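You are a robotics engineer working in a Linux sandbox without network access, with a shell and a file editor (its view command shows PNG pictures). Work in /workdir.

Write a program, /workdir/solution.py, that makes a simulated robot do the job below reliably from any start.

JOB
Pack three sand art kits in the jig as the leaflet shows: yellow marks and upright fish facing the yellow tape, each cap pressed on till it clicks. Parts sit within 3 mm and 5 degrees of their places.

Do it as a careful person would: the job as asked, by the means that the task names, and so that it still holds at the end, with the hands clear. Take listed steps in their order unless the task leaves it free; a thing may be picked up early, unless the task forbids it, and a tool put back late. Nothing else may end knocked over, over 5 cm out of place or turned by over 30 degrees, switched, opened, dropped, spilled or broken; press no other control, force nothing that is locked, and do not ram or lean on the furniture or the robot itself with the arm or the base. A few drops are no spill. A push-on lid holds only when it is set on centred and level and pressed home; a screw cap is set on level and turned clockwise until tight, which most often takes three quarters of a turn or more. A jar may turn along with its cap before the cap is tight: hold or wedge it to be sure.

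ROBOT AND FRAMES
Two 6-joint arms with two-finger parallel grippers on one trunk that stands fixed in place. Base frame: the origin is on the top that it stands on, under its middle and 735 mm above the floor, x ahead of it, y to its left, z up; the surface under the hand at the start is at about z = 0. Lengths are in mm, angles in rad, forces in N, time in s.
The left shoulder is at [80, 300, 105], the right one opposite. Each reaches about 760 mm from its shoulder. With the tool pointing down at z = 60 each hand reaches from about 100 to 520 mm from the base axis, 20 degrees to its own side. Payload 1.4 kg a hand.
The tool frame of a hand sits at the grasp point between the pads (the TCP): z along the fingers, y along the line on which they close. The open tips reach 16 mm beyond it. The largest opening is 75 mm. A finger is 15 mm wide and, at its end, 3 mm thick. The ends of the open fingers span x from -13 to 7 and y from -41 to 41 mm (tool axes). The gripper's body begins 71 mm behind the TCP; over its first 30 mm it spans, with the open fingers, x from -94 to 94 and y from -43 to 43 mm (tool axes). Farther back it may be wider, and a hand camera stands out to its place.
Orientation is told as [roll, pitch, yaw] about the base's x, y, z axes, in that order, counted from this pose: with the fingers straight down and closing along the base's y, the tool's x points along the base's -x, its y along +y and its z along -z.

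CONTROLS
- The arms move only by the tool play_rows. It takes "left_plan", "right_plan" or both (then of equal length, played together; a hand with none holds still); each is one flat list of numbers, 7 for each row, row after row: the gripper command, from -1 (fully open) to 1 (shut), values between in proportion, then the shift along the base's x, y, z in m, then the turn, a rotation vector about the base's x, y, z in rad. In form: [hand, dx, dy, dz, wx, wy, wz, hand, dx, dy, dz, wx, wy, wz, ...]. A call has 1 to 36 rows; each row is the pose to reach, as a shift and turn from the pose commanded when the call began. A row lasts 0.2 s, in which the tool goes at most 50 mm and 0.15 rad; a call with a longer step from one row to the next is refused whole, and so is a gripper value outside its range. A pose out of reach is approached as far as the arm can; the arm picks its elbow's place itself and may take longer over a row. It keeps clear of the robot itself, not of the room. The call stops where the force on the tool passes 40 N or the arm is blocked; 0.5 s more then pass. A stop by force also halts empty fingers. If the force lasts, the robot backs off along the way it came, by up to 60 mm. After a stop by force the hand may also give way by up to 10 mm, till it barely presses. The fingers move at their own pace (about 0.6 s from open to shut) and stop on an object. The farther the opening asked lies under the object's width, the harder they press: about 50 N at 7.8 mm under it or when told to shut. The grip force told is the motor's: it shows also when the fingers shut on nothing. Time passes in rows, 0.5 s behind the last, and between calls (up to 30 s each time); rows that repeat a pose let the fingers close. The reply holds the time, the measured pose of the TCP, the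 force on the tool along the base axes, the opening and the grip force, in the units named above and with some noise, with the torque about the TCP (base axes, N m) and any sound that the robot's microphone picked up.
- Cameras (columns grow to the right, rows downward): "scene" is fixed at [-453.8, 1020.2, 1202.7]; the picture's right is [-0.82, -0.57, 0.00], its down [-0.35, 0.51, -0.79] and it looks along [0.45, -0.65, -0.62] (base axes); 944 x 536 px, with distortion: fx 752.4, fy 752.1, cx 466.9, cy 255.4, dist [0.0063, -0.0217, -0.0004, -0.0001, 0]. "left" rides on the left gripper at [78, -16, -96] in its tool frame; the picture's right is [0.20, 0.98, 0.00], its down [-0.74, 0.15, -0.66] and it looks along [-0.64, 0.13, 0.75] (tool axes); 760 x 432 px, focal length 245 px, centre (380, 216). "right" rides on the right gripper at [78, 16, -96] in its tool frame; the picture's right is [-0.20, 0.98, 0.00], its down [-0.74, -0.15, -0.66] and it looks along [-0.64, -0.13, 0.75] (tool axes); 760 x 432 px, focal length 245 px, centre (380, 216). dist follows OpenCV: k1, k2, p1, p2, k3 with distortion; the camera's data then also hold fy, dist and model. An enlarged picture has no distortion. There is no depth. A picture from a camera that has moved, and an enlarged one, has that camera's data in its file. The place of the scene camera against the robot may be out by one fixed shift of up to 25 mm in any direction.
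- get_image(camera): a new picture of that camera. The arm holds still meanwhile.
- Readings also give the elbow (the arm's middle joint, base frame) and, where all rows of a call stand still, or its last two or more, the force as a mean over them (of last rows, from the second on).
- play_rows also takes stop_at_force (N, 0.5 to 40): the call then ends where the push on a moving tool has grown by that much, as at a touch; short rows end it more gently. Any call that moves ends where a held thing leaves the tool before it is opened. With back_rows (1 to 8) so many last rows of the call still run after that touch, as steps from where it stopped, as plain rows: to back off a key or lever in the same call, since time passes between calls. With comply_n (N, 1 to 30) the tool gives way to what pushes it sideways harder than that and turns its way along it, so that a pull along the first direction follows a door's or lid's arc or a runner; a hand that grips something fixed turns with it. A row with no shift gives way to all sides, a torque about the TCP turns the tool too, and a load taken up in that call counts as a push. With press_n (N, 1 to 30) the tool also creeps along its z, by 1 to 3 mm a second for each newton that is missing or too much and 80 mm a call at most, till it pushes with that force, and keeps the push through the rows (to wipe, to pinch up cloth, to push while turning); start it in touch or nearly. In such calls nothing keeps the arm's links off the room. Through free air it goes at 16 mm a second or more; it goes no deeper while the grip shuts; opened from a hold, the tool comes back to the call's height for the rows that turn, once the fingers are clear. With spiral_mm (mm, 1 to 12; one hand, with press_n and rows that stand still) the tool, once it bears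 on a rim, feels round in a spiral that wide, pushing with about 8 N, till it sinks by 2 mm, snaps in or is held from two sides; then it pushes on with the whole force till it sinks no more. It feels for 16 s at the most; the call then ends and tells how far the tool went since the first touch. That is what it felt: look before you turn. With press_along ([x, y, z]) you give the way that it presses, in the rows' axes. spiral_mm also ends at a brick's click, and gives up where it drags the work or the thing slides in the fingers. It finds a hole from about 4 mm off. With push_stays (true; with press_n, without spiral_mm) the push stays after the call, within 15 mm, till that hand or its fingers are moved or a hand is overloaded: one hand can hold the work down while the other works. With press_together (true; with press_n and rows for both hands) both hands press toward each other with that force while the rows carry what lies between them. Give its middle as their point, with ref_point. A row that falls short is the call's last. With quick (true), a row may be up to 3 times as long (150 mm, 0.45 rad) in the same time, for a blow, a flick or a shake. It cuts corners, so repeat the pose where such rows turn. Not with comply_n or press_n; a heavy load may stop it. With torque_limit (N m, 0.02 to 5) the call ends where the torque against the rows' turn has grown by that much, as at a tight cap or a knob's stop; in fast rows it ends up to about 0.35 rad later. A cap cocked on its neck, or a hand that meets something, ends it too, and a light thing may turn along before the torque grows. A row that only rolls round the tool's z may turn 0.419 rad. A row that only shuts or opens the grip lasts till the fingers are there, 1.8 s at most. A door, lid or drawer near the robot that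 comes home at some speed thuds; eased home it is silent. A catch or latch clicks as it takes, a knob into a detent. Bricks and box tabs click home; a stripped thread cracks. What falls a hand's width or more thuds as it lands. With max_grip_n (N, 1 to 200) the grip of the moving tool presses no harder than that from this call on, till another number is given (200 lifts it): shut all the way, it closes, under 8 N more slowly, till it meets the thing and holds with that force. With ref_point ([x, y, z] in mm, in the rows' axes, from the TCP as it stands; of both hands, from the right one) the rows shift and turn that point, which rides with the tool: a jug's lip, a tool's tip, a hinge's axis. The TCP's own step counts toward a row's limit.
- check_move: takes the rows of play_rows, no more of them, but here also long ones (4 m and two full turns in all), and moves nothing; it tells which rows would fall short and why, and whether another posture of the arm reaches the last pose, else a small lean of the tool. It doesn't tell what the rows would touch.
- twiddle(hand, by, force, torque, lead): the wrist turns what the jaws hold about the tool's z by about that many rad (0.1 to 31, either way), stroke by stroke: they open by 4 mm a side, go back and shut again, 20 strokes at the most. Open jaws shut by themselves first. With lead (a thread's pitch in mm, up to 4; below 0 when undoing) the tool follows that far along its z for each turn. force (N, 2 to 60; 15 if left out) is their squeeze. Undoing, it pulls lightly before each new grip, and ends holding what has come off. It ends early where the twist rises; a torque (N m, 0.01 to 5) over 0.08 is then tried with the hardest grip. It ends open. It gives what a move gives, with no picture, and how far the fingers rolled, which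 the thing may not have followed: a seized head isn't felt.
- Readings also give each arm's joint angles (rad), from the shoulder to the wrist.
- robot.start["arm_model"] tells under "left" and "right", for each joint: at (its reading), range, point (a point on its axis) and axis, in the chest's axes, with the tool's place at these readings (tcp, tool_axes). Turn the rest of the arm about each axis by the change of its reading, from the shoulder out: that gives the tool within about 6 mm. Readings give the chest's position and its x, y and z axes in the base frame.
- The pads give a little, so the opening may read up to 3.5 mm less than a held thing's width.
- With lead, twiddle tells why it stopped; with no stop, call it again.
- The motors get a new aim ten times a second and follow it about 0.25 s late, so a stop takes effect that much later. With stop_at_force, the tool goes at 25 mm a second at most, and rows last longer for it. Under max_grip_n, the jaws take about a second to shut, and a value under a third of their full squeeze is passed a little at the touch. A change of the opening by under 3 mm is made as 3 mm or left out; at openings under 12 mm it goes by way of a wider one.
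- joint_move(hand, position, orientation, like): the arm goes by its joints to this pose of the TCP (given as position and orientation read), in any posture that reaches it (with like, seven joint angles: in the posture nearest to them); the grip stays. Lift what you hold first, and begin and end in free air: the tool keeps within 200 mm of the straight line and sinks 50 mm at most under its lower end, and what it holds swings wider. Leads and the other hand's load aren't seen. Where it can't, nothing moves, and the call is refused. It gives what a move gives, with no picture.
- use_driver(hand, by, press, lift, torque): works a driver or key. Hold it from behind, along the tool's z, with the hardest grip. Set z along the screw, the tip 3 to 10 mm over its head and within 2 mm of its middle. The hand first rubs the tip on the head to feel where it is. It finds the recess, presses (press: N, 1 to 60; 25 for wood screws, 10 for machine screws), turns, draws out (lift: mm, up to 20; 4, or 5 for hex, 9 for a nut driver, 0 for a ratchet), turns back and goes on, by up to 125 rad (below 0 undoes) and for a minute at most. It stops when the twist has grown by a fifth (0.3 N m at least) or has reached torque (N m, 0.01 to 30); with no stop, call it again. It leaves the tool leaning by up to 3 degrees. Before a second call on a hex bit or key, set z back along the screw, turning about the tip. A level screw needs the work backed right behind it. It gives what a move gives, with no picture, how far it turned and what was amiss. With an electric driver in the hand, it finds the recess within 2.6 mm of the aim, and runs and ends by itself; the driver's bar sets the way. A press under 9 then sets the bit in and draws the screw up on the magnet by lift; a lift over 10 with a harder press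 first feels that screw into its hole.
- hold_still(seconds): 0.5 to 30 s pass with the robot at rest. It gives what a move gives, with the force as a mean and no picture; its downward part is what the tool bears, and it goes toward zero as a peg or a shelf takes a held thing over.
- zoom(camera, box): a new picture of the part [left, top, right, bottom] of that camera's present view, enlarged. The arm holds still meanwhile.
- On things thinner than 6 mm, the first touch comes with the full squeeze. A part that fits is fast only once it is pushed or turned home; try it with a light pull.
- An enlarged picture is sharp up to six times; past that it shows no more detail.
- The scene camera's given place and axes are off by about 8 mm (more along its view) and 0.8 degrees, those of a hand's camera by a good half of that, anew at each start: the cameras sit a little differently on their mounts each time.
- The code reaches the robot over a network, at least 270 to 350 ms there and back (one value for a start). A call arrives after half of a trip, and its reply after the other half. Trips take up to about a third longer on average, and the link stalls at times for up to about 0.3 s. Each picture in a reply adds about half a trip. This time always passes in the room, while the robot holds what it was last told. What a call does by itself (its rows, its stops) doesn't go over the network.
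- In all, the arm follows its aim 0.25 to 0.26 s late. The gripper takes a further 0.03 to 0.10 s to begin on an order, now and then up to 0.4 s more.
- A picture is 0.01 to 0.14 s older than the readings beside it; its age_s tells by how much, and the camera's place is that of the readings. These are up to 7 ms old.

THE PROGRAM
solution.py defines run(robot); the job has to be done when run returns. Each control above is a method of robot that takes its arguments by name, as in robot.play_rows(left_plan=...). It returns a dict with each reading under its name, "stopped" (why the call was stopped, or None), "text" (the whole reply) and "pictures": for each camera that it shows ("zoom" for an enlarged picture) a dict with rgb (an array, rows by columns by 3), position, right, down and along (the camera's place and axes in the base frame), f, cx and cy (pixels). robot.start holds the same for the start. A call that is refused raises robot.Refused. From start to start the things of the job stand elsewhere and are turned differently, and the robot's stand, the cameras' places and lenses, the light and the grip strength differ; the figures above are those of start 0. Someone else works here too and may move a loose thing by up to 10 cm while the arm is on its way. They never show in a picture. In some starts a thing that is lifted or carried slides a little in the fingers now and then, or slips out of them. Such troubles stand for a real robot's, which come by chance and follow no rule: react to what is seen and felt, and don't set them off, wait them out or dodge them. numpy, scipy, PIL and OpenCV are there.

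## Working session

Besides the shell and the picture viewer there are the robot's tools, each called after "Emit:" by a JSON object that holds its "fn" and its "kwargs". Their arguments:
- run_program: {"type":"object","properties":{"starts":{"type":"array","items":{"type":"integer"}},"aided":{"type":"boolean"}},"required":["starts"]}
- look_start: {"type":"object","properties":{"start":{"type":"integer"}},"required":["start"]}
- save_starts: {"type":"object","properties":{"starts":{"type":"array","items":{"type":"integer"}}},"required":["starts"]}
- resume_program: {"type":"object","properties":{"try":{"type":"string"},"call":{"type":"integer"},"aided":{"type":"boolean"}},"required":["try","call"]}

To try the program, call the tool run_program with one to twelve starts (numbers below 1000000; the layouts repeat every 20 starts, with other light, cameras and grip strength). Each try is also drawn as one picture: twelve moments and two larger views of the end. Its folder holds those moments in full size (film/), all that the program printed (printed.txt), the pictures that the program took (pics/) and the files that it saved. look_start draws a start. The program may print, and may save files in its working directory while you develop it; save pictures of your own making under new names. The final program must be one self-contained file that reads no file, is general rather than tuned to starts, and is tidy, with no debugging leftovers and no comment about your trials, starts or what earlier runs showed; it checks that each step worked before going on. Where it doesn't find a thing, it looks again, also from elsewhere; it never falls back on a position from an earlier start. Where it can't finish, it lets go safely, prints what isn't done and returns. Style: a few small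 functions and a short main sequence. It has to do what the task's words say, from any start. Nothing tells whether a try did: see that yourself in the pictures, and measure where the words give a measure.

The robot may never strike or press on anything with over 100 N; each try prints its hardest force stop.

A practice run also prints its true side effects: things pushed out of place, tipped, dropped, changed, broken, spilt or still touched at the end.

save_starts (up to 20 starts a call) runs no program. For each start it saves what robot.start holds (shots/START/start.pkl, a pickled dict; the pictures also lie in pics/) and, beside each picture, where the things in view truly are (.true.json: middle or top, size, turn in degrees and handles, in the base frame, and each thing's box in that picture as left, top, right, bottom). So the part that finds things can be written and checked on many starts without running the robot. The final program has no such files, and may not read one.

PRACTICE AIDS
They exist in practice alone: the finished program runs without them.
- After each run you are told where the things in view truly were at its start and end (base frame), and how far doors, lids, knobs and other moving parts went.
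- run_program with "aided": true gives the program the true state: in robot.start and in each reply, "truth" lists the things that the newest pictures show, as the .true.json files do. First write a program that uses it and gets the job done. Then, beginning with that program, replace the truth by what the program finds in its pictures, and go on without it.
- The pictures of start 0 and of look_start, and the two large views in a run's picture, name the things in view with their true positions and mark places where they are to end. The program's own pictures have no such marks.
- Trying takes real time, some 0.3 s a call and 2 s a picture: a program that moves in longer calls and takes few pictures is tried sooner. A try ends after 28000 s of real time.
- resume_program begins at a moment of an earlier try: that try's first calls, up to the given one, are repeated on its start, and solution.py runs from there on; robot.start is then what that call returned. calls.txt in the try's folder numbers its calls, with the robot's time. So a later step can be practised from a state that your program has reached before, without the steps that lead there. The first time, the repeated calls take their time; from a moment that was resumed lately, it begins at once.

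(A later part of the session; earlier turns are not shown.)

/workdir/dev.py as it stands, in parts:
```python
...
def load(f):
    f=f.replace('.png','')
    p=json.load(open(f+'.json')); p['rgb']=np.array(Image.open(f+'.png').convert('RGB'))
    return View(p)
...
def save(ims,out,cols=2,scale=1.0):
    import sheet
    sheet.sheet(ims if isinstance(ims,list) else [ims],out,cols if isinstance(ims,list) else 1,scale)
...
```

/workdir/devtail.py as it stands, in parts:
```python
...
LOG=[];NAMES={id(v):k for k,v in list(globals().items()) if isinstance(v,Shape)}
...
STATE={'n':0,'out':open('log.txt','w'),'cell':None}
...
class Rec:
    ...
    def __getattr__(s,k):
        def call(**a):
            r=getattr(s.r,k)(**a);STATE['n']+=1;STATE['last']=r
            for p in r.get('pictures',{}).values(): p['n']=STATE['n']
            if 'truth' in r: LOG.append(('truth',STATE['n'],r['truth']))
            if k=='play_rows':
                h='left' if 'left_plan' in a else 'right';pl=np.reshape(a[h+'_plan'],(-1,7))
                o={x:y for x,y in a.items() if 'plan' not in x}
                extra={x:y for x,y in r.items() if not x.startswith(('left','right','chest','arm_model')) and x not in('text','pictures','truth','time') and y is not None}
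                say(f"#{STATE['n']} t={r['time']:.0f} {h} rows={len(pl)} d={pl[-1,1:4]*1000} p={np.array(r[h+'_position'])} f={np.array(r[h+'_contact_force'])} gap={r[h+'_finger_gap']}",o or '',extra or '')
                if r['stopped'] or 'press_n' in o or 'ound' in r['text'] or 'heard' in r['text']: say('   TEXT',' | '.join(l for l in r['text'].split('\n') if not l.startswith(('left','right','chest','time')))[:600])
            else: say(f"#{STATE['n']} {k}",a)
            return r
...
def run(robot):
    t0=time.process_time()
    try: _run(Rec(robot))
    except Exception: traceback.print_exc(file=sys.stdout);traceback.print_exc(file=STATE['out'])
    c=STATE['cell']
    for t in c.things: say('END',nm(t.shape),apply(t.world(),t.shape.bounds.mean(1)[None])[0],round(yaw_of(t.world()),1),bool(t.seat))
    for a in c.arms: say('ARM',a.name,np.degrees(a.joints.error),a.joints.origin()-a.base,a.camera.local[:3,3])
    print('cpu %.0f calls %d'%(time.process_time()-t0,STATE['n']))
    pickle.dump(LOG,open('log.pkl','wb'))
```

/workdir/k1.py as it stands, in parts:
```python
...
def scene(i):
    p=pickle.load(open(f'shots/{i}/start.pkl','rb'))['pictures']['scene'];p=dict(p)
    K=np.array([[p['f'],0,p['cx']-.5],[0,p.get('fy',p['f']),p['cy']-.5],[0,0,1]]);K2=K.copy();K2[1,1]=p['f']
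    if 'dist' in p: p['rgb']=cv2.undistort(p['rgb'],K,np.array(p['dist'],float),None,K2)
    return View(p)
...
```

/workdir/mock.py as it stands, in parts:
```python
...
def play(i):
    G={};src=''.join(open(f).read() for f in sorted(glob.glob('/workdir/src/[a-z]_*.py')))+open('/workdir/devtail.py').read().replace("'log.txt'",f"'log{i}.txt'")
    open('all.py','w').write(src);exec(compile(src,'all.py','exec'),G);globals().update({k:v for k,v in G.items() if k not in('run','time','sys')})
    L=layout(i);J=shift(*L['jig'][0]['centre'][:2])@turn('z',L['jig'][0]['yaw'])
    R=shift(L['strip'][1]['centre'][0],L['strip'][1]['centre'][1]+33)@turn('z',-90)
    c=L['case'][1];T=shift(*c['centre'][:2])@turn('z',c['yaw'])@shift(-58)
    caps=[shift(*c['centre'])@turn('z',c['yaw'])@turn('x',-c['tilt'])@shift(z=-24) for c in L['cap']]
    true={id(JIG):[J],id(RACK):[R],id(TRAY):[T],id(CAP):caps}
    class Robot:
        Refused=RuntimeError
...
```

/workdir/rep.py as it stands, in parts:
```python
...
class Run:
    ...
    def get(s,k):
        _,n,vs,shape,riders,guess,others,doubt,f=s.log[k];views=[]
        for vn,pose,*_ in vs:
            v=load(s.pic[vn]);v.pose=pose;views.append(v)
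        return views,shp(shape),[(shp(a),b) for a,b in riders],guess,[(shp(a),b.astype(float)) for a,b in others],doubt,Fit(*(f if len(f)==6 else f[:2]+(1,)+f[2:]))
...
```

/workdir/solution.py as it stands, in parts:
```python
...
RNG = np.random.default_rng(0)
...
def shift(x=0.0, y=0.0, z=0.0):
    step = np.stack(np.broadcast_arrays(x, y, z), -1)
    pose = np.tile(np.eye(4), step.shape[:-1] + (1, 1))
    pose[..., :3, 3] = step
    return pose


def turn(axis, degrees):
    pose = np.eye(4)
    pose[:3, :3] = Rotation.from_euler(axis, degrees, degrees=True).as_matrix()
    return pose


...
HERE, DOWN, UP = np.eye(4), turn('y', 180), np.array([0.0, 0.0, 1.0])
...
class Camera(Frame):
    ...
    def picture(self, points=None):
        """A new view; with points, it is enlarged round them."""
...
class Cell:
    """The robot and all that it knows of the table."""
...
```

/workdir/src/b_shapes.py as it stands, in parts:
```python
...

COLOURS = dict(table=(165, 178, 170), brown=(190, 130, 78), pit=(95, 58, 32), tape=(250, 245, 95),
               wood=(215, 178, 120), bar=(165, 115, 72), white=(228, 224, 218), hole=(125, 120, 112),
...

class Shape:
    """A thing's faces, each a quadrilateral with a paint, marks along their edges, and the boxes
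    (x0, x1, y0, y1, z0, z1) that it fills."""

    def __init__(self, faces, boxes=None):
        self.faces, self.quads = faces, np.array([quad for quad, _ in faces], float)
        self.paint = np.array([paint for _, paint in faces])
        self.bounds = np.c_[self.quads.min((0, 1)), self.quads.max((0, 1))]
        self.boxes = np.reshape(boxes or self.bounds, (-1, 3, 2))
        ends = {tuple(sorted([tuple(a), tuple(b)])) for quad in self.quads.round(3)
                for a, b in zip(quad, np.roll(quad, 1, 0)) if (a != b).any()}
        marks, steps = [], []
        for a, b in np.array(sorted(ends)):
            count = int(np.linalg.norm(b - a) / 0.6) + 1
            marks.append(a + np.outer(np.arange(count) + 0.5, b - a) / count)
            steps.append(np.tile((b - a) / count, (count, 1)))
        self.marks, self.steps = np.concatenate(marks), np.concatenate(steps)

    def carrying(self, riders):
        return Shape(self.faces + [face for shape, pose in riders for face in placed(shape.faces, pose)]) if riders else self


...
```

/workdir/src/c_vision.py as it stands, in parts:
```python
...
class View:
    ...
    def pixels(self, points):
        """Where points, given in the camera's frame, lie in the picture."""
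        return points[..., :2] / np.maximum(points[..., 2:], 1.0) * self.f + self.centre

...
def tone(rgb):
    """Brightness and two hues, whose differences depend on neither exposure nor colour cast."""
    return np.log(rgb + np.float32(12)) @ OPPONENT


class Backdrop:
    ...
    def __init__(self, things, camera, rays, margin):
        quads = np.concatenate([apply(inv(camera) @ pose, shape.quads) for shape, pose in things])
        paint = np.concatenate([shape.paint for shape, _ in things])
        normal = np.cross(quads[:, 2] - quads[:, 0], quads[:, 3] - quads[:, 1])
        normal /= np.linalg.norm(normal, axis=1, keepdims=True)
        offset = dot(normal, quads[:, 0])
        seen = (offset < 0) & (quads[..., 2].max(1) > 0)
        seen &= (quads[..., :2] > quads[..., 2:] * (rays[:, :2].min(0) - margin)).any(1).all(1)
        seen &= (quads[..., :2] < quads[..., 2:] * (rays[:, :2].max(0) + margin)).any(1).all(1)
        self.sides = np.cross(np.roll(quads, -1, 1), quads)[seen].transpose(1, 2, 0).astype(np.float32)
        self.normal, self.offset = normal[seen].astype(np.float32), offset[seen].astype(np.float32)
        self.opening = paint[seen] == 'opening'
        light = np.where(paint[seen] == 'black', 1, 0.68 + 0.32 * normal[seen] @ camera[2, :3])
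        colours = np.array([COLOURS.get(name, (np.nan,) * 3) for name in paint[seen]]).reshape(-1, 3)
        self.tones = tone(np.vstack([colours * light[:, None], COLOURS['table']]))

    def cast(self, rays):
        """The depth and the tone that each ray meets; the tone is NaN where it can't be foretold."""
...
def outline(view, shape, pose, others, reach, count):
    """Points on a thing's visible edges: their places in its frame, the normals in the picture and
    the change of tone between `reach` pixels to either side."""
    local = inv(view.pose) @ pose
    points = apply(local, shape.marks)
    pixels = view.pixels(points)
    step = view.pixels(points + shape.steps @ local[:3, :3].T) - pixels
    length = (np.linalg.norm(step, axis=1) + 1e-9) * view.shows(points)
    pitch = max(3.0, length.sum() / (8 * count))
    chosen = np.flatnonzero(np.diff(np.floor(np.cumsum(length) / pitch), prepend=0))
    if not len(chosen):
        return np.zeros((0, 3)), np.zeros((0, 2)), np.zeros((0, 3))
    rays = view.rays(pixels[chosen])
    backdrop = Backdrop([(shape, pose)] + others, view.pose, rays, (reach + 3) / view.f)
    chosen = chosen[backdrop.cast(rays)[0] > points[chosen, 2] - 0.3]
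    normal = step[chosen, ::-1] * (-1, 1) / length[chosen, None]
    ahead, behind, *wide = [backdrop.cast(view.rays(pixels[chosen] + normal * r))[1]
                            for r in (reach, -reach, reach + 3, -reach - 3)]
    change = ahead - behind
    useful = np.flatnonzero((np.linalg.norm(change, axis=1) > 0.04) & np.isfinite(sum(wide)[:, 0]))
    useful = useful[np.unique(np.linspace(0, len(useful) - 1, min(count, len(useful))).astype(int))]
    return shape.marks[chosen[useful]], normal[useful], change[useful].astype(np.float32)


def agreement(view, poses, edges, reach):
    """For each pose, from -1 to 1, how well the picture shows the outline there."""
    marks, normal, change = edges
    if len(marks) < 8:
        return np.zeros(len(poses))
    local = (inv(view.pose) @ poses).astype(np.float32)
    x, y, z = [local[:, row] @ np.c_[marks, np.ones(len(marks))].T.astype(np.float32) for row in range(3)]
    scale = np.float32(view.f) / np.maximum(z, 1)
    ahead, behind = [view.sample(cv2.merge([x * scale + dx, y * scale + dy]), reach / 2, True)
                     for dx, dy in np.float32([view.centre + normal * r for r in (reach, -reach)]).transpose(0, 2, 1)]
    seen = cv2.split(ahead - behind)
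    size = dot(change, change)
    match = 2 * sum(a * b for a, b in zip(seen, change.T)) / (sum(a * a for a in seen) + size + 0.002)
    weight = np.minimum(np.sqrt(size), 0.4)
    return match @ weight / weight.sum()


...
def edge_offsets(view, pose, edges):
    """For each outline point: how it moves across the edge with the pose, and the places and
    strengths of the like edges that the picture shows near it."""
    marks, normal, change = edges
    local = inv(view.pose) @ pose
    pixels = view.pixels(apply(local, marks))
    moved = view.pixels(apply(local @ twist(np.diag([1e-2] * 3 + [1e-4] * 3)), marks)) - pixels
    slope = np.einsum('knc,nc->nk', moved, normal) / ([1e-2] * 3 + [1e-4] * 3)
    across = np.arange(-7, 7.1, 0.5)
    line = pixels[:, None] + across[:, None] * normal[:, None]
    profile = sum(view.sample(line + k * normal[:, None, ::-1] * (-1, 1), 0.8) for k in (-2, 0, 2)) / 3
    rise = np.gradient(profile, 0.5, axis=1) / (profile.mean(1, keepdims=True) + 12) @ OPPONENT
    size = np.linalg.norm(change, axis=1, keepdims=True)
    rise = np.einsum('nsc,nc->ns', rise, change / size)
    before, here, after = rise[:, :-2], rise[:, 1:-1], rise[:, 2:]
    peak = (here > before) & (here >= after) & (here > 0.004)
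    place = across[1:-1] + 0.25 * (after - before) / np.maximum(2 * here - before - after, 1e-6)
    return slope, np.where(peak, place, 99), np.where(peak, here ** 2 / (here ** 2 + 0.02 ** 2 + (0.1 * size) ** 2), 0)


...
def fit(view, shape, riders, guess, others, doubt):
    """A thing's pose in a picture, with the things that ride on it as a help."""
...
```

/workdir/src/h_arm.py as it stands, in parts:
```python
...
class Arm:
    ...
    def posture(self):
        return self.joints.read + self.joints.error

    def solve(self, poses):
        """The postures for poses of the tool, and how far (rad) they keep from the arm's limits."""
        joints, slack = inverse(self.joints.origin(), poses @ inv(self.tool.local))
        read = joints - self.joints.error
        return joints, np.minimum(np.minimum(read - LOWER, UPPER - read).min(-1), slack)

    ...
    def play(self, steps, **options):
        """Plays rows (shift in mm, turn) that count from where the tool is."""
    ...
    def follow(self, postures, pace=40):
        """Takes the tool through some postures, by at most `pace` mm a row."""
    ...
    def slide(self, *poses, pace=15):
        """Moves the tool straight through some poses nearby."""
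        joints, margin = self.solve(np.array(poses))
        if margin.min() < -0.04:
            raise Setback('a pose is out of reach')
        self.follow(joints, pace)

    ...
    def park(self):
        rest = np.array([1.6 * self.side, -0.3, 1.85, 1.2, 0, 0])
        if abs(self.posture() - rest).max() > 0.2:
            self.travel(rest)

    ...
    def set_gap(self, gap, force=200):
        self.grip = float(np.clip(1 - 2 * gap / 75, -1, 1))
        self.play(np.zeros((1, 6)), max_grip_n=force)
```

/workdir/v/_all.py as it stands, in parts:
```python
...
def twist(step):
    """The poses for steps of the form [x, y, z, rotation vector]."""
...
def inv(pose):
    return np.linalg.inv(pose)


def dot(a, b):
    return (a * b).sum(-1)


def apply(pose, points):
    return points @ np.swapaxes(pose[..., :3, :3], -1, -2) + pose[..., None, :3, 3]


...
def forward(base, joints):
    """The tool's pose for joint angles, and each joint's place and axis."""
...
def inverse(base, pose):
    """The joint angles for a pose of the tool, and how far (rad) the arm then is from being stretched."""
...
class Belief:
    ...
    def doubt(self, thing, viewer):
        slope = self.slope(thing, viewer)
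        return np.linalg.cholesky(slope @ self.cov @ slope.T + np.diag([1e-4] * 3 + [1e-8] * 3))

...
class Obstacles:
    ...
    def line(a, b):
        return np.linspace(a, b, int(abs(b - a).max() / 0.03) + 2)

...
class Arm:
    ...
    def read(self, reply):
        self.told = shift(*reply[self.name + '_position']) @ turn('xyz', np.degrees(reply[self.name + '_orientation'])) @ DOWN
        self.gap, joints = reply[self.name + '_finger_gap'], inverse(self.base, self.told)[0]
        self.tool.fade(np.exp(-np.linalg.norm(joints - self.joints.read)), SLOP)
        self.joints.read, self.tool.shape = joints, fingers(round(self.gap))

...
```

```bash
cd /workdir && cp -r src src_old && python - <<'E'
import re
def sub(f,a,b):
    s=open(f).read();assert a in s,(f,a);open(f,'w').write(s.replace(a,b))
f='src/b_shapes.py';s=open(f).read()
a=s.index("COLOURS =");b=s.index("\n\nclass Shape")
s=s[:a]+'''COLOURS = dict(table=(165, 178, 170), brown=(160, 139, 103), pit=(104, 87, 64), tape=(216, 228, 138),
               wood=(174, 162, 128), bar=(158, 136, 104), white=(195, 204, 195), hole=(150, 153, 142),
               red=(196, 94, 96), label=(219, 212, 140), fish=(227, 236, 159), card=(188, 196, 185),
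               stick=(239, 228, 183), blister=(201, 209, 199), black=(85, 88, 85))
OPPONENT = np.array([[0.09, 0.09, 0.09], [1, -1, 0], [0.32, 0.32, -0.64]], np.float32).T
'''+s[b:]
open(f,'w').write(s)
f='src/c_vision.py'
sub(f,"0.68 + 0.32 * normal[seen] @ camera[2, :3])","0.79 + 0.21 * np.maximum(normal[seen] @ camera[2, :3], 0))")
sub(f,"(np.linalg.norm(change, axis=1) > 0.04)","(np.linalg.norm(change, axis=1) > 0.025)")
sub(f,"size + 0.002)","size + 0.001)")
sub(f,"weight = np.minimum(np.sqrt(size), 0.4)","weight = np.minimum(size, 0.03)")
sub(f,"(here > 0.004)","(here > 0.002)")
sub(f,"here ** 2 + 0.02 ** 2","here ** 2 + 0.012 ** 2")
sub(f,'"""Brightness and two hues, whose differences depend on neither exposure nor colour cast."""','"""Brightness and two hues, whose differences depend on neither exposure nor colour cast.\n    Brightness counts for little, as shadows change it."""')
E
cat > d4.py <<'E'
"""wrong-lock rate: refit from perturbed guesses; SRC=dir"""
import os,glob
from rep import *
if os.environ.get('SRC'):
    import rep;src=''.join(open(f).read() for f in sorted(glob.glob(os.environ['SRC']+'/[a-c]_*.py')));exec(src,rep.__dict__);exec(src,globals())
import collections
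out=collections.defaultdict(list);R2=np.random.default_rng(1)
for name in sys.argv[1:]:
    r=Run(name);idx=[int(l.split(']')[0][8:]) for l in open(r.dir+'/log.txt') if l.startswith('    fit[')];cnt={}
    for k in R2.permutation(idx):
        l=r.log[k];key=l[3] if isinstance(l[3],str) else 'fingers'
        if cnt.get(key,0)>=10 or l[-1][1]<100 or key=='fingers': continue
        cnt[key]=cnt.get(key,0)+1;views,shape,riders,g,others,doubt,f=r.get(k);v=views[0];doubt=doubt*1.5
        fs=[fit(v,shape,riders,f.pose@twist(doubt@R2.normal(size=6)*.8),others,doubt) for _ in range(3)]
        m=outline(v,shape,f.pose,others,1,200)
        if len(m[0])<10: continue
        loc=[apply(inv(v.pose)@x.pose,m[0]) for x in fs];px=[v.pixels(p) for p in loc];z=np.median(loc[0][:,2])
        out[key].append((max(np.sqrt((dot(px[i]-px[i-1],m[1])**2).mean())*z/v.f for i in range(3)),np.mean([x.merit for x in fs]),k))
for k,v in out.items():
    v=np.array(v);print(k,len(v),'mm q50/75/90',np.quantile(v[:,0],[.5,.75,.9]).round(2),'>0.7: %.0f%%'%(100*(v[:,0]>.7).mean()),'merit',np.quantile(v[:,1],[.05,.5]).round(2))
E
export OMP_NUM_THREADS=1 OPENBLAS_NUM_THREADS=1; (python d4.py 011_start10 011_start4 011_start0 > v/o1.txt & sleep 2; SRC=src_old python d4.py 011_start10 011_start4 011_start0 > v/o2.txt; wait); echo new; sort v/o1.txt; echo old; sort v/o2.txt
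```

```text
new
BOARD 30 mm q50/75/90 [0.09 0.16 0.79] >0.7: 13% merit [0.7  0.81]
CAP 20 mm q50/75/90 [0.05 0.13 0.17] >0.7: 0% merit [0.63 0.82]
CASE 30 mm q50/75/90 [0.12 0.2  0.37] >0.7: 7% merit [0.49 0.72]
JIG 30 mm q50/75/90 [0.23 0.46 0.88] >0.7: 17% merit [0.4  0.81]
RACK 29 mm q50/75/90 [0.22 0.25 0.34] >0.7: 0% merit [0.53 0.65]
STICK 20 mm q50/75/90 [0.04 0.18 2.34] >0.7: 20% merit [0.76 0.84]
STRIP 30 mm q50/75/90 [0.4  0.97 1.63] >0.7: 37% merit [0.55 0.73]
TRAY 30 mm q50/75/90 [0.29 0.35 0.66] >0.7: 10% merit [0.47 0.75]
old
BOARD 30 mm q50/75/90 [0.07 0.14 0.48] >0.7: 10% merit [0.31 0.5 ]
CAP 20 mm q50/75/90 [0.11 0.28 0.35] >0.7: 5% merit [0.35 0.53]
CASE 30 mm q50/75/90 [0.1  0.17 0.51] >0.7: 3% merit [0.14 0.38]
JIG 30 mm q50/75/90 [0.19 0.3  0.42] >0.7: 7% merit [0.2 0.5]
RACK 29 mm q50/75/90 [0.21 0.27 0.36] >0.7: 0% merit [0.36 0.48]
STICK 20 mm q50/75/90 [0.05 0.1  1.29] >0.7: 15% merit [0.47 0.55]
STRIP 30 mm q50/75/90 [0.25 0.69 1.88] >0.7: 27% merit [0.22 0.34]
TRAY 30 mm q50/75/90 [0.28 0.38 0.65] >0.7: 7% merit [0.29 0.47]
```

```bash
cd /workdir && cat >> d4.py <<'E'
for k,v in out.items(): print('  W',k,[(x[3],int(x[2]),round(float(x[0]),1),x[4]) for x in v if x[0]>.7 and k!='STRIP'])
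E
sed -i 's/np.mean(\[x.merit for x in fs\]),k))/np.mean([x.merit for x in fs]),k,name[-2:],[round(float(x.merit),2) for x in fs]))/; s/v=np.array(v);print(k,len/v=np.array([x[:3] for x in v]);print(k,len/' d4.py; export OMP_NUM_THREADS=1 OPENBLAS_NUM_THREADS=1; python d4.py 011_start10 011_start4 011_start0 | grep "  W"
```

```text
  W JIG [('t4', 427, 0.9, [0.81, 0.84, 0.72]), ('t4', 334, 1.5, [0.78, 0.83, 0.77]), ('t4', 669, 0.8, [0.8, 0.76, 0.77]), ('t0', 748, 1.6, [0.18, 0.18, 0.21]), ('t0', 743, 1.0, [0.2, 0.19, 0.16])]
  W TRAY [('10', 102, 80.0, [0.7, 0.18, 0.16]), ('t0', 536, 1.0, [0.74, 0.81, 0.76]), ('t0', 754, 2.6, [0.5, 0.48, 0.46])]
  W CASE [('10', 380, 1.3, [0.6, 0.61, 0.61]), ('10', 397, 1.7, [0.79, 0.8, 0.76])]
  W STICK [('10', 696, 2.1, [0.84, 0.75, 0.83]), ('t4', 713, 0.9, [0.8, 0.8, 0.82]), ('t4', 749, 4.1, [0.86, 0.55, 0.86]), ('t4', 707, 4.6, [0.46, 0.84, 0.83])]
  W RACK []
  W CAP []
  W BOARD [('10', 447, 0.9, [0.76, 0.9, 0.9]), ('10', 451, 1.0, [0.83, 0.8, 0.6]), ('t0', 550, 0.8, [0.78, 0.8, 0.81]), ('t0', 519, 0.9, [0.78, 0.79, 0.74])]
  W STRIP []
```

```bash
cd /workdir && python - <<'E'
def sub(f,a,b):
    s=open(f).read();assert a in s,(f,a);open(f,'w').write(s.replace(a,b))
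sub('devtail.py',"                o={x:y for x,y in a.items()","                LOG.append(('play',STATE['n'],h,pl,{x:y for x,y in a.items() if 'plan' not in x},{x[len(h)+1:]:y for x,y in r.items() if x.startswith(h)},r['stopped']))\n                o={x:y for x,y in a.items()")
sub('devtail.py',"traceback.print_exc(file=sys.stdout);traceback.print_exc(file=STATE['out'])","print(traceback.format_exc().split('\\n')[-2][:150]);traceback.print_exc(file=STATE['out'])")
sub('src/h_arm.py',"rest = np.array([1.6 * self.side, -0.3, 1.85, 1.2, 0, 0])","rest = np.array([0, -0.3, 1.05, 0.45, 0, 0])")
E
cat > exp4.py <<'E'
def run(robot):
    cell=Cell(robot);arm=cell.arms[1];cell.keep_out=[]
    for a in cell.arms:
        a.follow([a.posture()-(0,.35,0,0,0,0)]);a.follow([[0,-.3,1.05,.45,0,0]])
    cell.scene.picture()
    for P in (shift(330,-150,180)@turn('y',-15)@DOWN,shift(250,-420,190)@turn('x',20)@turn('z',70)@DOWN,shift(350,-50,330)@turn('x',60)@DOWN,shift(180,-150,100)@turn('z',40)@DOWN):
        arm.follow([[0,0,1.4,1,0,0]]);arm.follow([arm.solve(P)[0]])
        last=np.zeros(6)
        for k in range(26):
            new=RNG.normal(size=6)*(6,6,6,.02,.02,.02)*RNG.choice([.4,1,1.5]) if k%2==0 else last*RNG.uniform(.3,1.7)
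            d=new-last;last=new;n=int(max(np.linalg.norm(d[:3])/8,np.linalg.norm(d[3:])/.1))+1
            arm.play(np.outer(np.arange(1,n+1)/n,d))
    arm.set_gap(0,30)
    for P in (shift(170,-150,19)@turn('z',40)@DOWN,shift(180,-50,19)@turn('x',25)@turn('z',40)@DOWN,shift(170,-180,19)@turn('y',-25)@turn('z',90)@DOWN):
        arm.slide(shift(z=60)@P);arm.slide(shift(z=10)@P)
        for dz in (-8,-8,-8,-8,-8,10,10,20):
            r=arm.play(np.outer([.5,1,1,1],(0,0,dz,0,0,0)),max_grip_n=30)
            if r['right_contact_force'][2]>25 and dz<0: break
        arm.play(np.outer([.5,1],(0,0,40,0,0,0)))
E
cat src/[a-j]_*.py exp4.py devtail.py > solution.py; python -m py_compile solution.py
```

```text
(no output)
```

Emit:
{"fn": "run_program", "kwargs": {"starts": [10,30], "aided": true}}

```text
start 10: the program ran to its end; ended at 201 s after 145 calls; force stops 0; side effects: none; picture: runs/012_start10/film.png
truly, at the start (base frame, mm): packing jig middle [275.0, -120.0, 20.0], turned -90.0 degrees; clear kit case middle [215.0, 137.0, 65.0], turned -90.0 degrees; fish picture board middle [214.0, -375.0, 71.0], turned -90.0 degrees; carded sand strip middle [215.0, -458.0, 67.0], turned -90.0 degrees; long peeling stick middle [212.0, -509.0, 68.0], turned -88.0 degrees; clear kit case middle [295.0, 137.0, 65.0], turned -90.0 degrees; fish picture board middle [294.0, -375.0, 71.0], turned -90.0 degrees; carded sand strip middle [295.0, -458.0, 67.0], turned -90.0 degrees; long peeling stick middle [294.0, -512.0, 68.0], turned -90.0 degrees; clear kit case middle [375.0, 137.0, 65.0], turned -90.0 degrees; fish picture board middle [377.0, -375.0, 71.0], turned -90.0 degrees; carded sand strip middle [375.0, -458.0, 67.0], turned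 -90.0 degrees; long peeling stick middle [376.0, -508.0, 68.0], turned -90.0 degrees; red header cap middle [215.0, 255.0, 33.0], turned -90.0 degrees; red header cap middle [295.0, 255.0, 33.0], turned -90.0 degrees; red header cap middle [375.0, 255.0, 33.0], turned -90.0 degrees
truly, at the end (base frame, mm): packing jig middle [275.0, -120.0, 20.0], turned -90.0 degrees; clear kit case middle [215.0, 137.0, 65.0], turned -90.0 degrees; fish picture board middle [214.0, -375.0, 71.0], turned -90.0 degrees; carded sand strip middle [215.0, -458.0, 67.0], turned -90.0 degrees; long peeling stick middle [212.0, -509.0, 68.0], turned -88.0 degrees; clear kit case middle [295.0, 137.0, 65.0], turned -90.0 degrees; fish picture board middle [294.0, -375.0, 71.0], turned -90.0 degrees; carded sand strip middle [295.0, -458.0, 67.0], turned -90.0 degrees; long peeling stick middle [294.0, -512.0, 68.0], turned -90.0 degrees; clear kit case middle [375.0, 137.0, 65.0], turned -90.0 degrees; red header cap middle [375.0, 255.0, 33.0], turned -90.0 degrees; card board middle [295.0, -425.0, 17.0], turned -90.0 degrees; kit packing leaflet middle [561.0, -95.0, 133.0], turned -86.0 degrees; case board middle [295.0, 195.0, 13.0], turned -90.0 degrees
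cpu 1 calls 145

start 30: the program ran to its end; ended at 204 s after 145 calls; force stops 0; side effects: none; picture: runs/012_start30/film.png
truly, at the start (base frame, mm): packing jig middle [275.0, -120.0, 20.0], turned -90.0 degrees; clear kit case middle [215.0, 137.0, 65.0], turned -90.0 degrees; fish picture board middle [214.0, -375.0, 71.0], turned -90.0 degrees; carded sand strip middle [215.0, -458.0, 67.0], turned -90.0 degrees; long peeling stick middle [213.0, -509.0, 68.0], turned -90.0 degrees; clear kit case middle [295.0, 137.0, 65.0], turned -90.0 degrees; fish picture board middle [294.0, -375.0, 71.0], turned -90.0 degrees; carded sand strip middle [295.0, -458.0, 67.0], turned -90.0 degrees; long peeling stick middle [294.0, -512.0, 68.0], turned -90.0 degrees; clear kit case middle [375.0, 137.0, 65.0], turned -90.0 degrees; fish picture board middle [377.0, -375.0, 71.0], turned -90.0 degrees; carded sand strip middle [375.0, -458.0, 67.0], turned -90.0 degrees; long peeling stick middle [376.0, -508.0, 68.0], turned -90.0 degrees; red header cap middle [215.0, 255.0, 33.0], turned -90.0 degrees; red header cap middle [295.0, 255.0, 33.0], turned -90.0 degrees; red header cap middle [375.0, 255.0, 33.0], turned -90.0 degrees
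truly, at the end (base frame, mm): packing jig middle [275.0, -120.0, 20.0], turned -90.0 degrees; fish picture board middle [214.0, -375.0, 71.0], turned -90.0 degrees; carded sand strip middle [215.0, -458.0, 67.0], turned -90.0 degrees; long peeling stick middle [213.0, -509.0, 68.0], turned -90.0 degrees; clear kit case middle [295.0, 137.0, 65.0], turned -90.0 degrees; clear kit case middle [375.0, 137.0, 65.0], turned -90.0 degrees; fish picture board middle [377.0, -375.0, 71.0], turned -90.0 degrees; red header cap middle [215.0, 255.0, 33.0], turned -90.0 degrees; red header cap middle [295.0, 255.0, 33.0], turned -90.0 degrees; red header cap middle [375.0, 255.0, 33.0], turned -90.0 degrees; card board middle [295.0, -425.0, 17.0], turned -90.0 degrees; kit packing leaflet middle [561.0, -95.0, 133.0], turned -86.0 degrees; case board middle [295.0, 195.0, 13.0], turned -90.0 degrees
cpu 1 calls 145
```

```bash
cd /workdir && cat > f1.py <<'E'
from dev import *
import sys
import cv2
def plays(run,hand):
    L=pickle.load(open(glob.glob(f'runs/{run}*')[0]+'/log.pkl','rb'));base=np.array([60,300*(1 if hand=='left' else -1),105.]);C=None;out=[]
    for l in L:
        if l[0]!='play' or l[2]!=hand: continue
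        _,n,h,pl,o,r,stop=l;M=shift(*r['position'])@turn('xyz',np.degrees(r['orientation']))@DOWN
        if C is None: C=M.copy()
        else:
            C=C.copy();C[:3,3]+=pl[-1,1:4]*1000;C[:3,:3]=Rotation.from_rotvec(pl[-1,4:]).as_matrix()@C[:3,:3]
        if stop: C=M.copy()
        q=inverse(base,M)[0];_,places,axes=forward(base,q)
        tau=dot(axes,np.cross((M[:3,3]-places)/1000,r['contact_force'])+r['wrist_torque'])
        out.append(dict(n=n,q=q,c=inverse(base,C)[0],tau=tau,M=M,C=C,r=r,rows=len(pl),o=o,stop=stop))
    return out
if __name__=='__main__':
  W,H=300,260;im=np.full((H*4,W*6,3),255,np.uint8)
  for ri,run in enumerate(sys.argv[1:3]):
    P=plays(run,'right');e=np.array([p['c']-p['q'] for p in P]);q=np.array([p['q'] for p in P]);tau=np.array([p['tau'] for p in P]);dq=np.diff(q,axis=0,prepend=q[:1])
    seg=np.cumsum(abs(dq).max(1)>.25)
    for j in range(6):
        ee=e[:,j].copy()
        for s in np.unique(seg): ee[seg==s]-=np.median(ee[seg==s])
        for row,(x,y,sx,sy) in enumerate(((dq[:,j],ee,2500,3000),(tau[:,j],e[:,j],18 if j<3 else 80,1000))):
            ox,oy=j*W+W//2,(2*ri+row)*H+H//2;cv2.line(im,(ox-140,oy),(ox+140,oy),(0,0,0));cv2.line(im,(ox,oy-120),(ox,oy+120),(0,0,0))
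            for a,b,s in zip(x,y,seg):
                if abs(a*sx)<145 and abs(b*sy)<128: cv2.circle(im,(int(ox+a*sx),int(oy-b*sy)),2,[(255,0,0),(0,150,0),(0,0,255),(200,0,200),(0,180,180),(200,150,0)][s%6],-1)
        k=np.polyfit(tau[:,j],e[:,j],1);print(run,j,'kp %.1f'%(-1/k[0]),'res %.4f'%np.std(e[:,j]-np.polyval(k,tau[:,j])))
  Image.fromarray(im).save('v/a.png')
E
python f1.py 012_start10 012_start30
```

```text
012_start10 0 kp 44.3 res 0.1166
012_start10 1 kp 126.6 res 0.1018
012_start10 2 kp 57.1 res 0.1330
012_start10 3 kp 14.4 res 0.1621
012_start10 4 kp 64.3 res 0.1757
012_start10 5 kp 2.3 res 0.3098
012_start30 0 kp 1040.7 res 0.1172
012_start30 1 kp 94.5 res 0.1021
012_start30 2 kp 68.5 res 0.1367
012_start30 3 kp 12.9 res 0.1592
012_start30 4 kp -5.1 res 0.1754
012_start30 5 kp -3.7 res 0.3179
```

View /workdir/v/a.png

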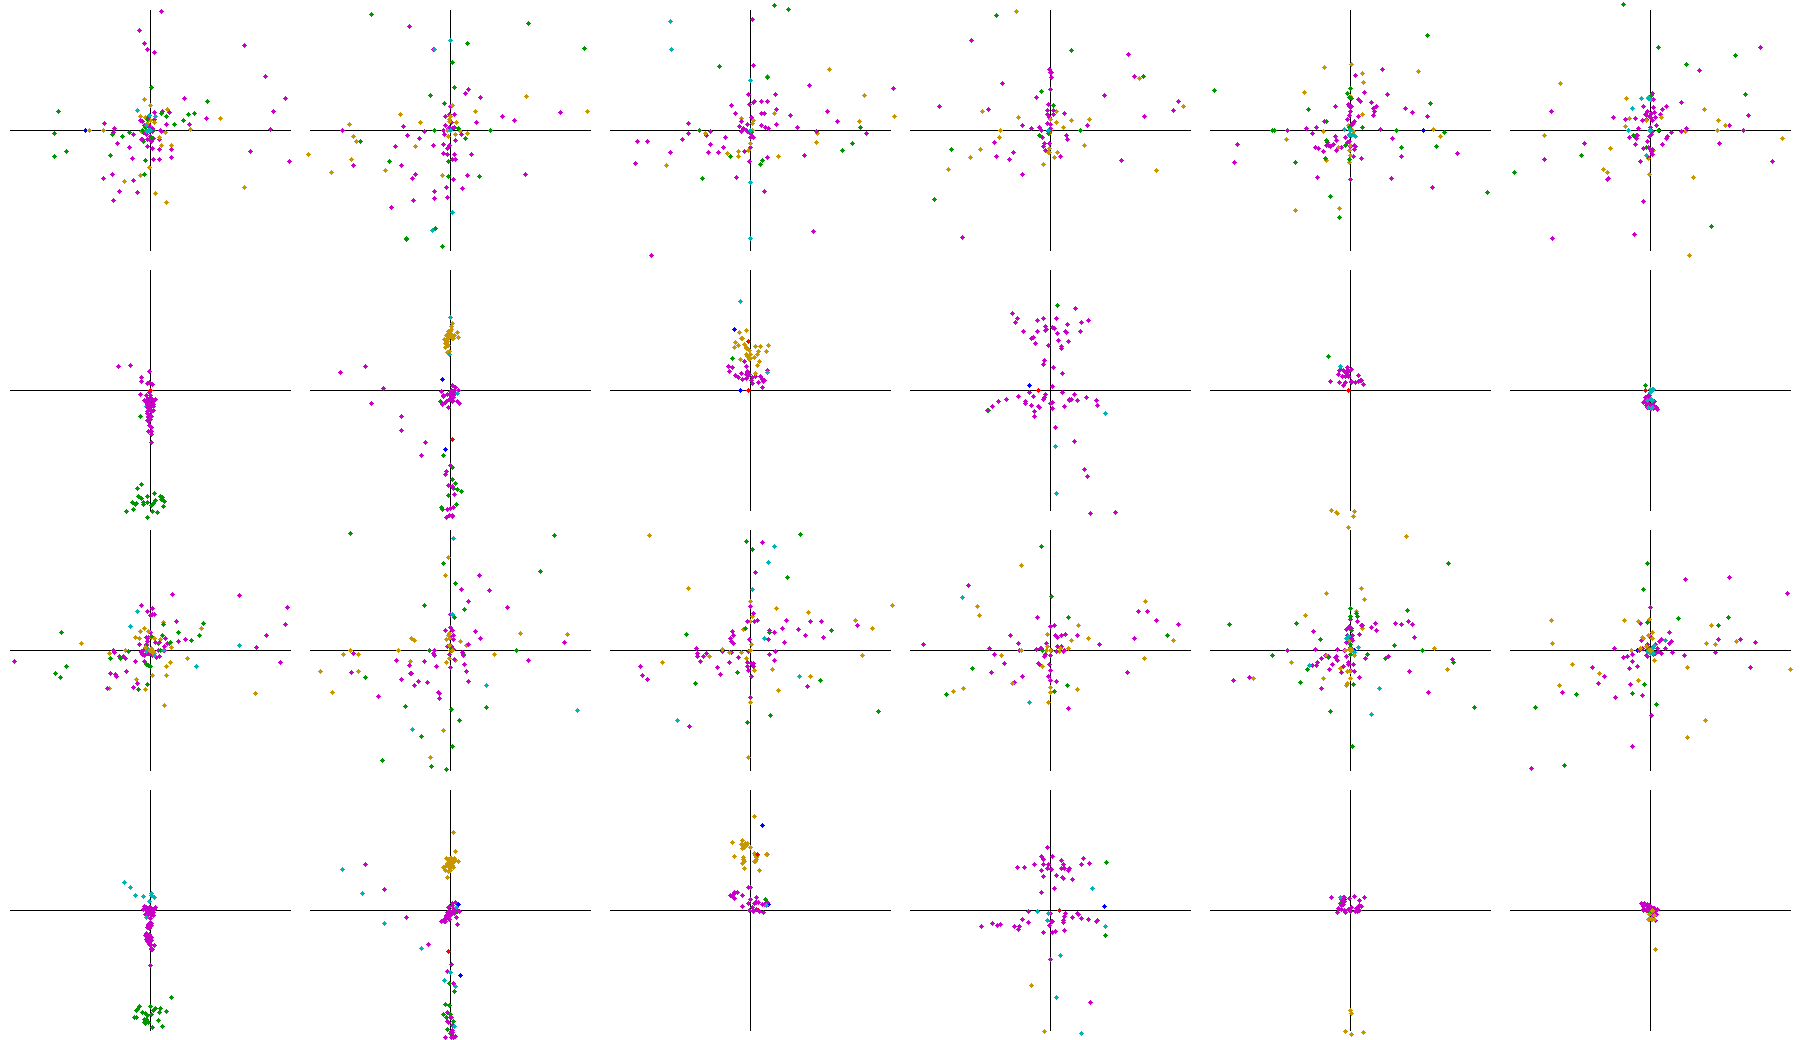

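```bash
cd /workdir && cat > f2.py <<'E'
from f1 import *
P=plays(sys.argv[1],'right');a,b=int(sys.argv[2]),int(sys.argv[3])
for p0,p in zip(P,P[1:]):
    if a<=p['n']<=b:
        d=p['C'][:3,3]-p0['C'][:3,3];m=p['M'][:3,3]-p0['M'][:3,3]
        rd=Rotation.from_matrix(p['C'][:3,:3]@p0['C'][:3,:3].T).as_rotvec();rm=Rotation.from_matrix(p['M'][:3,:3]@p0['M'][:3,:3].T).as_rotvec()
        print(p['n'],p['rows'],'d',d.round(1),'short',(d-m).round(1),'rot',(rd*1e3).round(),'short',((rd-rm)*1e3).round(),'f',np.array(p['r']['contact_force']),'z %.0f'%p['M'][2,3])
E
python f2.py 012_start10 7 22 | sed 's/  */ /g'; python f2.py 012_start10 118 134 | sed 's/  */ /g'
```

```text
7 6 d [-111.8 150.6 -84. ] short [-2.4 -0.3 -1.2] rot [ 4. 495. 1.] short [-6. 3. -3.] f [2.3 0.5 2.3] z 181
8 1 d [ 0.8 -0.8 3.8] short [1.7 0.4 4.3] rot [ 2. -11. 7.] short [ 7. -18. 4.] f [ 0.1 -0.3 0.1] z 181
9 1 d [ 0.2 -0.3 1.2] short [0.1 0. 1.2] rot [ 1. -3. 2.] short [ 1. -3. 2.] f [ 0.2 -0.5 -0.4] z 181
10 2 d [-5.2 -6.5 -8.8] short [-0. -2.4 -1.9] rot [ -2. -32. -14.] short [ -5. -0. -12.] f [2.5 1.7 2.4] z 174
11 1 d [-1.4 -2.4 -1.2] short [ 0.3 1.2 -0.5] rot [ 0. -15. -1.] short [ 7. -3. 8.] f [0.4 0.8 0.5] z 173
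12 2 d [3.8 8.7 4.2] short [-0.5 1.3 0.3] rot [ 2. 70. 5.] short [-3. 16. 0.] f [-1.8 -0.9 -1.4] z 177
13 1 d [-0.4 -0.3 -0.2] short [-0.2 -0.3 -0.4] rot [ 1. 2. -0.] short [-0. 3. -0.] f [0.7 0.3 0. ] z 177
14 1 d [3. 3.8 1.2] short [-0.1 0.9 0.1] rot [-10. -18. -2.] short [-6. -8. -3.] f [-0.9 -0.5 -1.5] z 178
15 1 d [0.2 0.5 0. ] short [ 0.3 -0.4 -0.2] rot [-1. -2. -1.] short [-3. -2. -1.] f [-0.7 -1. -0.4] z 178
16 2 d [-7.1 -3.9 -1.2] short [-0.3 -0.3 1.6] rot [18. 13. 12.] short [17. 0. 7.] f [1.1 0.4 1. ] z 176
17 1 d [-3.3 -0.7 -0.5] short [ 0.8 1. -0.4] rot [6. 2. 4.] short [-1. -2. -1.] f [ 0.9 0.5 -0.3] z 176
18 3 d [14.1 10.9 -6.1] short [ 1.8 0.6 -0.4] rot [14. 20. 5.] short [-2. 5. -3.] f [-1.7 -1.5 -0.9] z 170
19 1 d [-0.7 -1.4 1.1] short [-1.4 -1.1 0.4] rot [-5. -4. -2.] short [-7. -2. -2.] f [ 0. 0.3 -0.9] z 171
20 2 d [-4.7 -4.1 11.1] short [-1.1 -0.7 1.1] rot [-11. -12. -10.] short [-3. -5. -3.] f [1.4 0.7 0.4] z 181
21 1 d [-0.4 1.8 2.5] short [ 0.6 0.5 -1.3] rot [8. 6. 2.] short [6. 6. 1.] f [ 0.3 -0.1 -0.8] z 184
22 2 d [ 2.7 -8.4 -6.2] short [-0.2 -1.2 -0.3] rot [-19. -10. -14.] short [-7. -8. 1.] f [-2.4 -0.3 -2. ] z 178
118 1 d [0. 0. 0.] short [-0.2 -0.5 0.3] rot [0. 0. 0.] short [ 3. -4. -2.] f [-0.1 -0.7 -1.2] z 102
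119 2 d [ -4.3 7.3 -22.8] short [-1.3 -0.5 -3.2] rot [10. 20. 10.] short [0. 9. 0.] f [0.5 0.5 1.4] z 82
120 4 d [ -1.3 -0.5 -53.2] short [ 1.4 -0.2 2.1] rot [0. 9. 0.] short [-1. -3. -2.] f [ 0.7 -0.1 1.4] z 27
121 4 d [ 0. 0. -8.] short [0. 0. 0.6] rot [0. 0. 0.] short [ 2. -1. 2.] f [-0.4 -0.2 0.4] z 18
122 4 d [ 0. 0. -8.] short [-0.1 -0.3 -6.4] rot [0. 0. 0.] short [-2. 1. 0.] f [1.1 0.6 7.6] z 17
123 4 d [ 0. 0. -8.] short [ 0. 0.1 -7.5] rot [0. 0. 0.] short [0. 0. 0.] f [ 0.7 0.7 15.6] z 16
124 4 d [ 0. 0. -8.] short [ 0.1 -0.3 -7.4] rot [0. 0. 0.] short [0. 0. 0.] f [ 0.7 0.1 22.1] z 16
125 4 d [ 0. 0. -8.] short [ 1. 1.6 -5.8] rot [0. 0. 0.] short [ 7. -10. 2.] f [ 0.7 0.4 27.8] z 13
126 2 d [ 0. 0. 40.] short [ 0.7 1.3 28.9] rot [0. 0. 0.] short [ 8. -6. -2.] f [-0.3 1. -1.4] z 24
127 8 d [ 13.1 102.2 54.5] short [-0.9 0.3 3.6] rot [450. -19. -4.] short [ 1. 10. 6.] f [-0.2 -0.5 0.6] z 75
128 4 d [ -0.9 0.3 -46.4] short [-1.3 -4.4 -5.1] rot [1. 8. 8.] short [-15. 5. 1.] f [-0.5 0.3 0.6] z 34
129 4 d [ 0. 0. -8.] short [ 0.7 1. -0.1] rot [0. 0. 0.] short [-1. -1. -2.] f [-0.1 -1. 1.4] z 26
130 4 d [ 0. 0. -8.] short [ 0.3 -0.1 -6. ] rot [0. 0. 0.] short [-3. -4. -0.] f [ 1.3 -1.3 6.7] z 24
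131 4 d [ 0. 0. -8.] short [ 0.8 -0.2 -7. ] rot [0. 0. 0.] short [-8. -9. 1.] f [ 0.2 -3.8 12.2] z 23
132 4 d [ 0. 0. -8.] short [-0.5 0.5 -7.3] rot [0. 0. 0.] short [-11. -12. 7.] f [ 1.1 -6.6 20. ] z 22
133 4 d [ 0. 0. -8.] short [ 0.6 0.2 -6.8] rot [0. 0. 0.] short [-2. 1. -0.] f [ 2.4 -9.7 27.3] z 21
134 2 d [ 0. 0. 40.] short [ 0. 2.2 31.7] rot [0. 0. 0.] short [27. -0. -4.] f [ 0.2 0.4 -1.3] z 30
```

```bash
cd /workdir && cat > f3.py <<'E'
from f1 import *
P=plays(sys.argv[1],'right');last=np.zeros(6)
for p in P:
    e=np.r_[p['C'][:3,3]-p['M'][:3,3],Rotation.from_matrix(p['C'][:3,:3]@p['M'][:3,:3].T).as_rotvec()*1e3]
    if p['rows']>4 or p['n']%12==0 or abs(e-last)[3:].max()>30: print(p['n'],p['rows'],e.round(),'q',p['q'].round(2),np.array(p['r']['joint angles'])[:6].round(2))
    last=e
E
python f3.py 012_start10 | sed 's/  */ /g; s/\. / /g'
```

```text
4 15 [ 1 -2 -3 -7 -1 7.] q [ 0.03 -0.29 1.02 0.47 -0.03 -0 ] [ 0.03 -0.29 0 1.02 0.47 1.61]
6 10 [ 1 -2 -4 7 14 11.] q [ 0 -0.01 1.41 0.98 -0 -0 ] [ 0 -0.01 0 1.41 0.98 1.57]
7 6 [-2 -2 -5 5 18 4.] q [ 0.5 0.1 1.48 1.32 -0.12 0.49] [0.5 0.1 0 1.48 1.32 1.69]
12 2 [ 0 -1 -2 11 9 6.] q [ 0.5 0.1 1.5 1.32 -0.12 0.49] [0.5 0.1 0 1.5 1.32 1.69]
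24 3 [-0 -4 1 7 -4 4.] q [ 0.49 0.11 1.43 1.4 -0.12 0.48] [0.49 0.11 0 1.43 1.4 1.69]
34 6 [ 3 -3 -2 6 -10 13.] q [ 0.01 0 1.39 1.02 -0 0.01] [0.01 0 0 1.39 1.02 1.57]
35 12 [-65 -43 -23 -39 161 428.] q [-0.42 -0.04 1.51 1.53 0.43 -1.22] [-0.42 -0.04 0 1.51 1.53 1.14]
36 1 [-64 -44 -24 -50 162 429.] q [-0.42 -0.03 1.52 1.53 0.43 -1.23] [-0.42 -0.03 0 1.52 1.52 1.14]
46 3 [-63 -44 -20 -32 157 426.] q [-0.42 -0.03 1.5 1.53 0.44 -1.2 ] [-0.42 -0.03 0 1.5 1.53 1.13]
48 1 [-63 -44 -23 -42 146 421.] q [-0.41 -0.04 1.5 1.52 0.44 -1.15] [-0.42 -0.04 0 1.5 1.52 1.13]
60 3 [-69 -45 -23 -76 161 421.] q [-0.39 -0.12 1.58 1.45 0.45 -1.13] [-0.39 -0.12 0 1.58 1.45 1.13]
62 7 [-68 -44 -22 -36 157 434.] q [-0 -0 1.41 1 -0 -0 ] [-0 -0 0 1.41 1 1.57]
63 11 [ -69 -47 -22 274 -220 319.] q [0.32 0.29 1.02 1.34 0.95 0.59] [0.32 0.29 0 1.02 1.34 0.62]
70 2 [ -70 -47 -21 254 -263 291.] q [0.28 0.15 1.32 1.05 1.02 0.71] [0.28 0.15 0 1.32 1.04 0.56]
72 1 [ -68 -47 -25 254 -223 310.] q [0.31 0.29 1.01 1.33 0.98 0.59] [0.31 0.29 0 1.01 1.33 0.59]
78 5 [ -68 -45 -23 263 -205 318.] q [0.38 0.29 1.01 1.29 0.9 0.65] [0.38 0.3 0 1.01 1.29 0.67]
84 3 [ -70 -46 -19 261 -242 312.] q [0.3 0.24 1.04 1.32 0.97 0.61] [0.3 0.24 0 1.05 1.32 0.6 ]
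90 11 [-70 -49 -22 -45 151 427.] q [0 0.01 1.4 1 0 0 ] [0 0.01 0 1.4 1 1.57]
91 9 [-73 -43 -27 91 303 352.] q [ 0.84 -0.16 2.05 1.24 -0.01 0.15] [ 0.84 -0.16 0 2.05 1.24 1.59]
96 2 [-68 -46 -23 101 288 348.] q [ 0.85 -0.17 2.08 1.23 -0.01 0.16] [ 0.85 -0.17 0 2.08 1.23 1.58]
108 3 [-67 -44 -23 102 277 360.] q [ 0.77 -0.15 2.09 1.17 0.02 0.09] [ 0.77 -0.15 0 2.09 1.17 1.55]
120 4 [-69 -46 -25 103 299 342.] q [ 0.9 -0.09 2.31 0.92 0 0.2 ] [ 0.9 -0.08 0 2.31 0.92 1.57]
127 8 [-68 -43 -19 113 116 441.] q [ 0.93 -0.14 2.18 0.73 0.25 0.28] [ 0.93 -0.13 0 2.18 0.73 1.32]
132 4 [-68 -46 -44 85 88 446.] q [ 0.91 -0.06 2.35 0.47 0.3 0.28] [ 0.91 -0.06 0 2.35 0.47 1.28]
135 10 [ -67 -49 -23 -311 251 272.] q [ 1.33 -0.42 2.38 1.05 -0.42 -0.25] [ 1.33 -0.42 0 2.38 1.05 1.99]
144 4 [ -68 -52 -114 -329 250 263.] q [ 1.33 -0.44 2.25 1.21 -0.41 -0.27] [ 1.33 -0.44 0 2.25 1.21 1.99]
```

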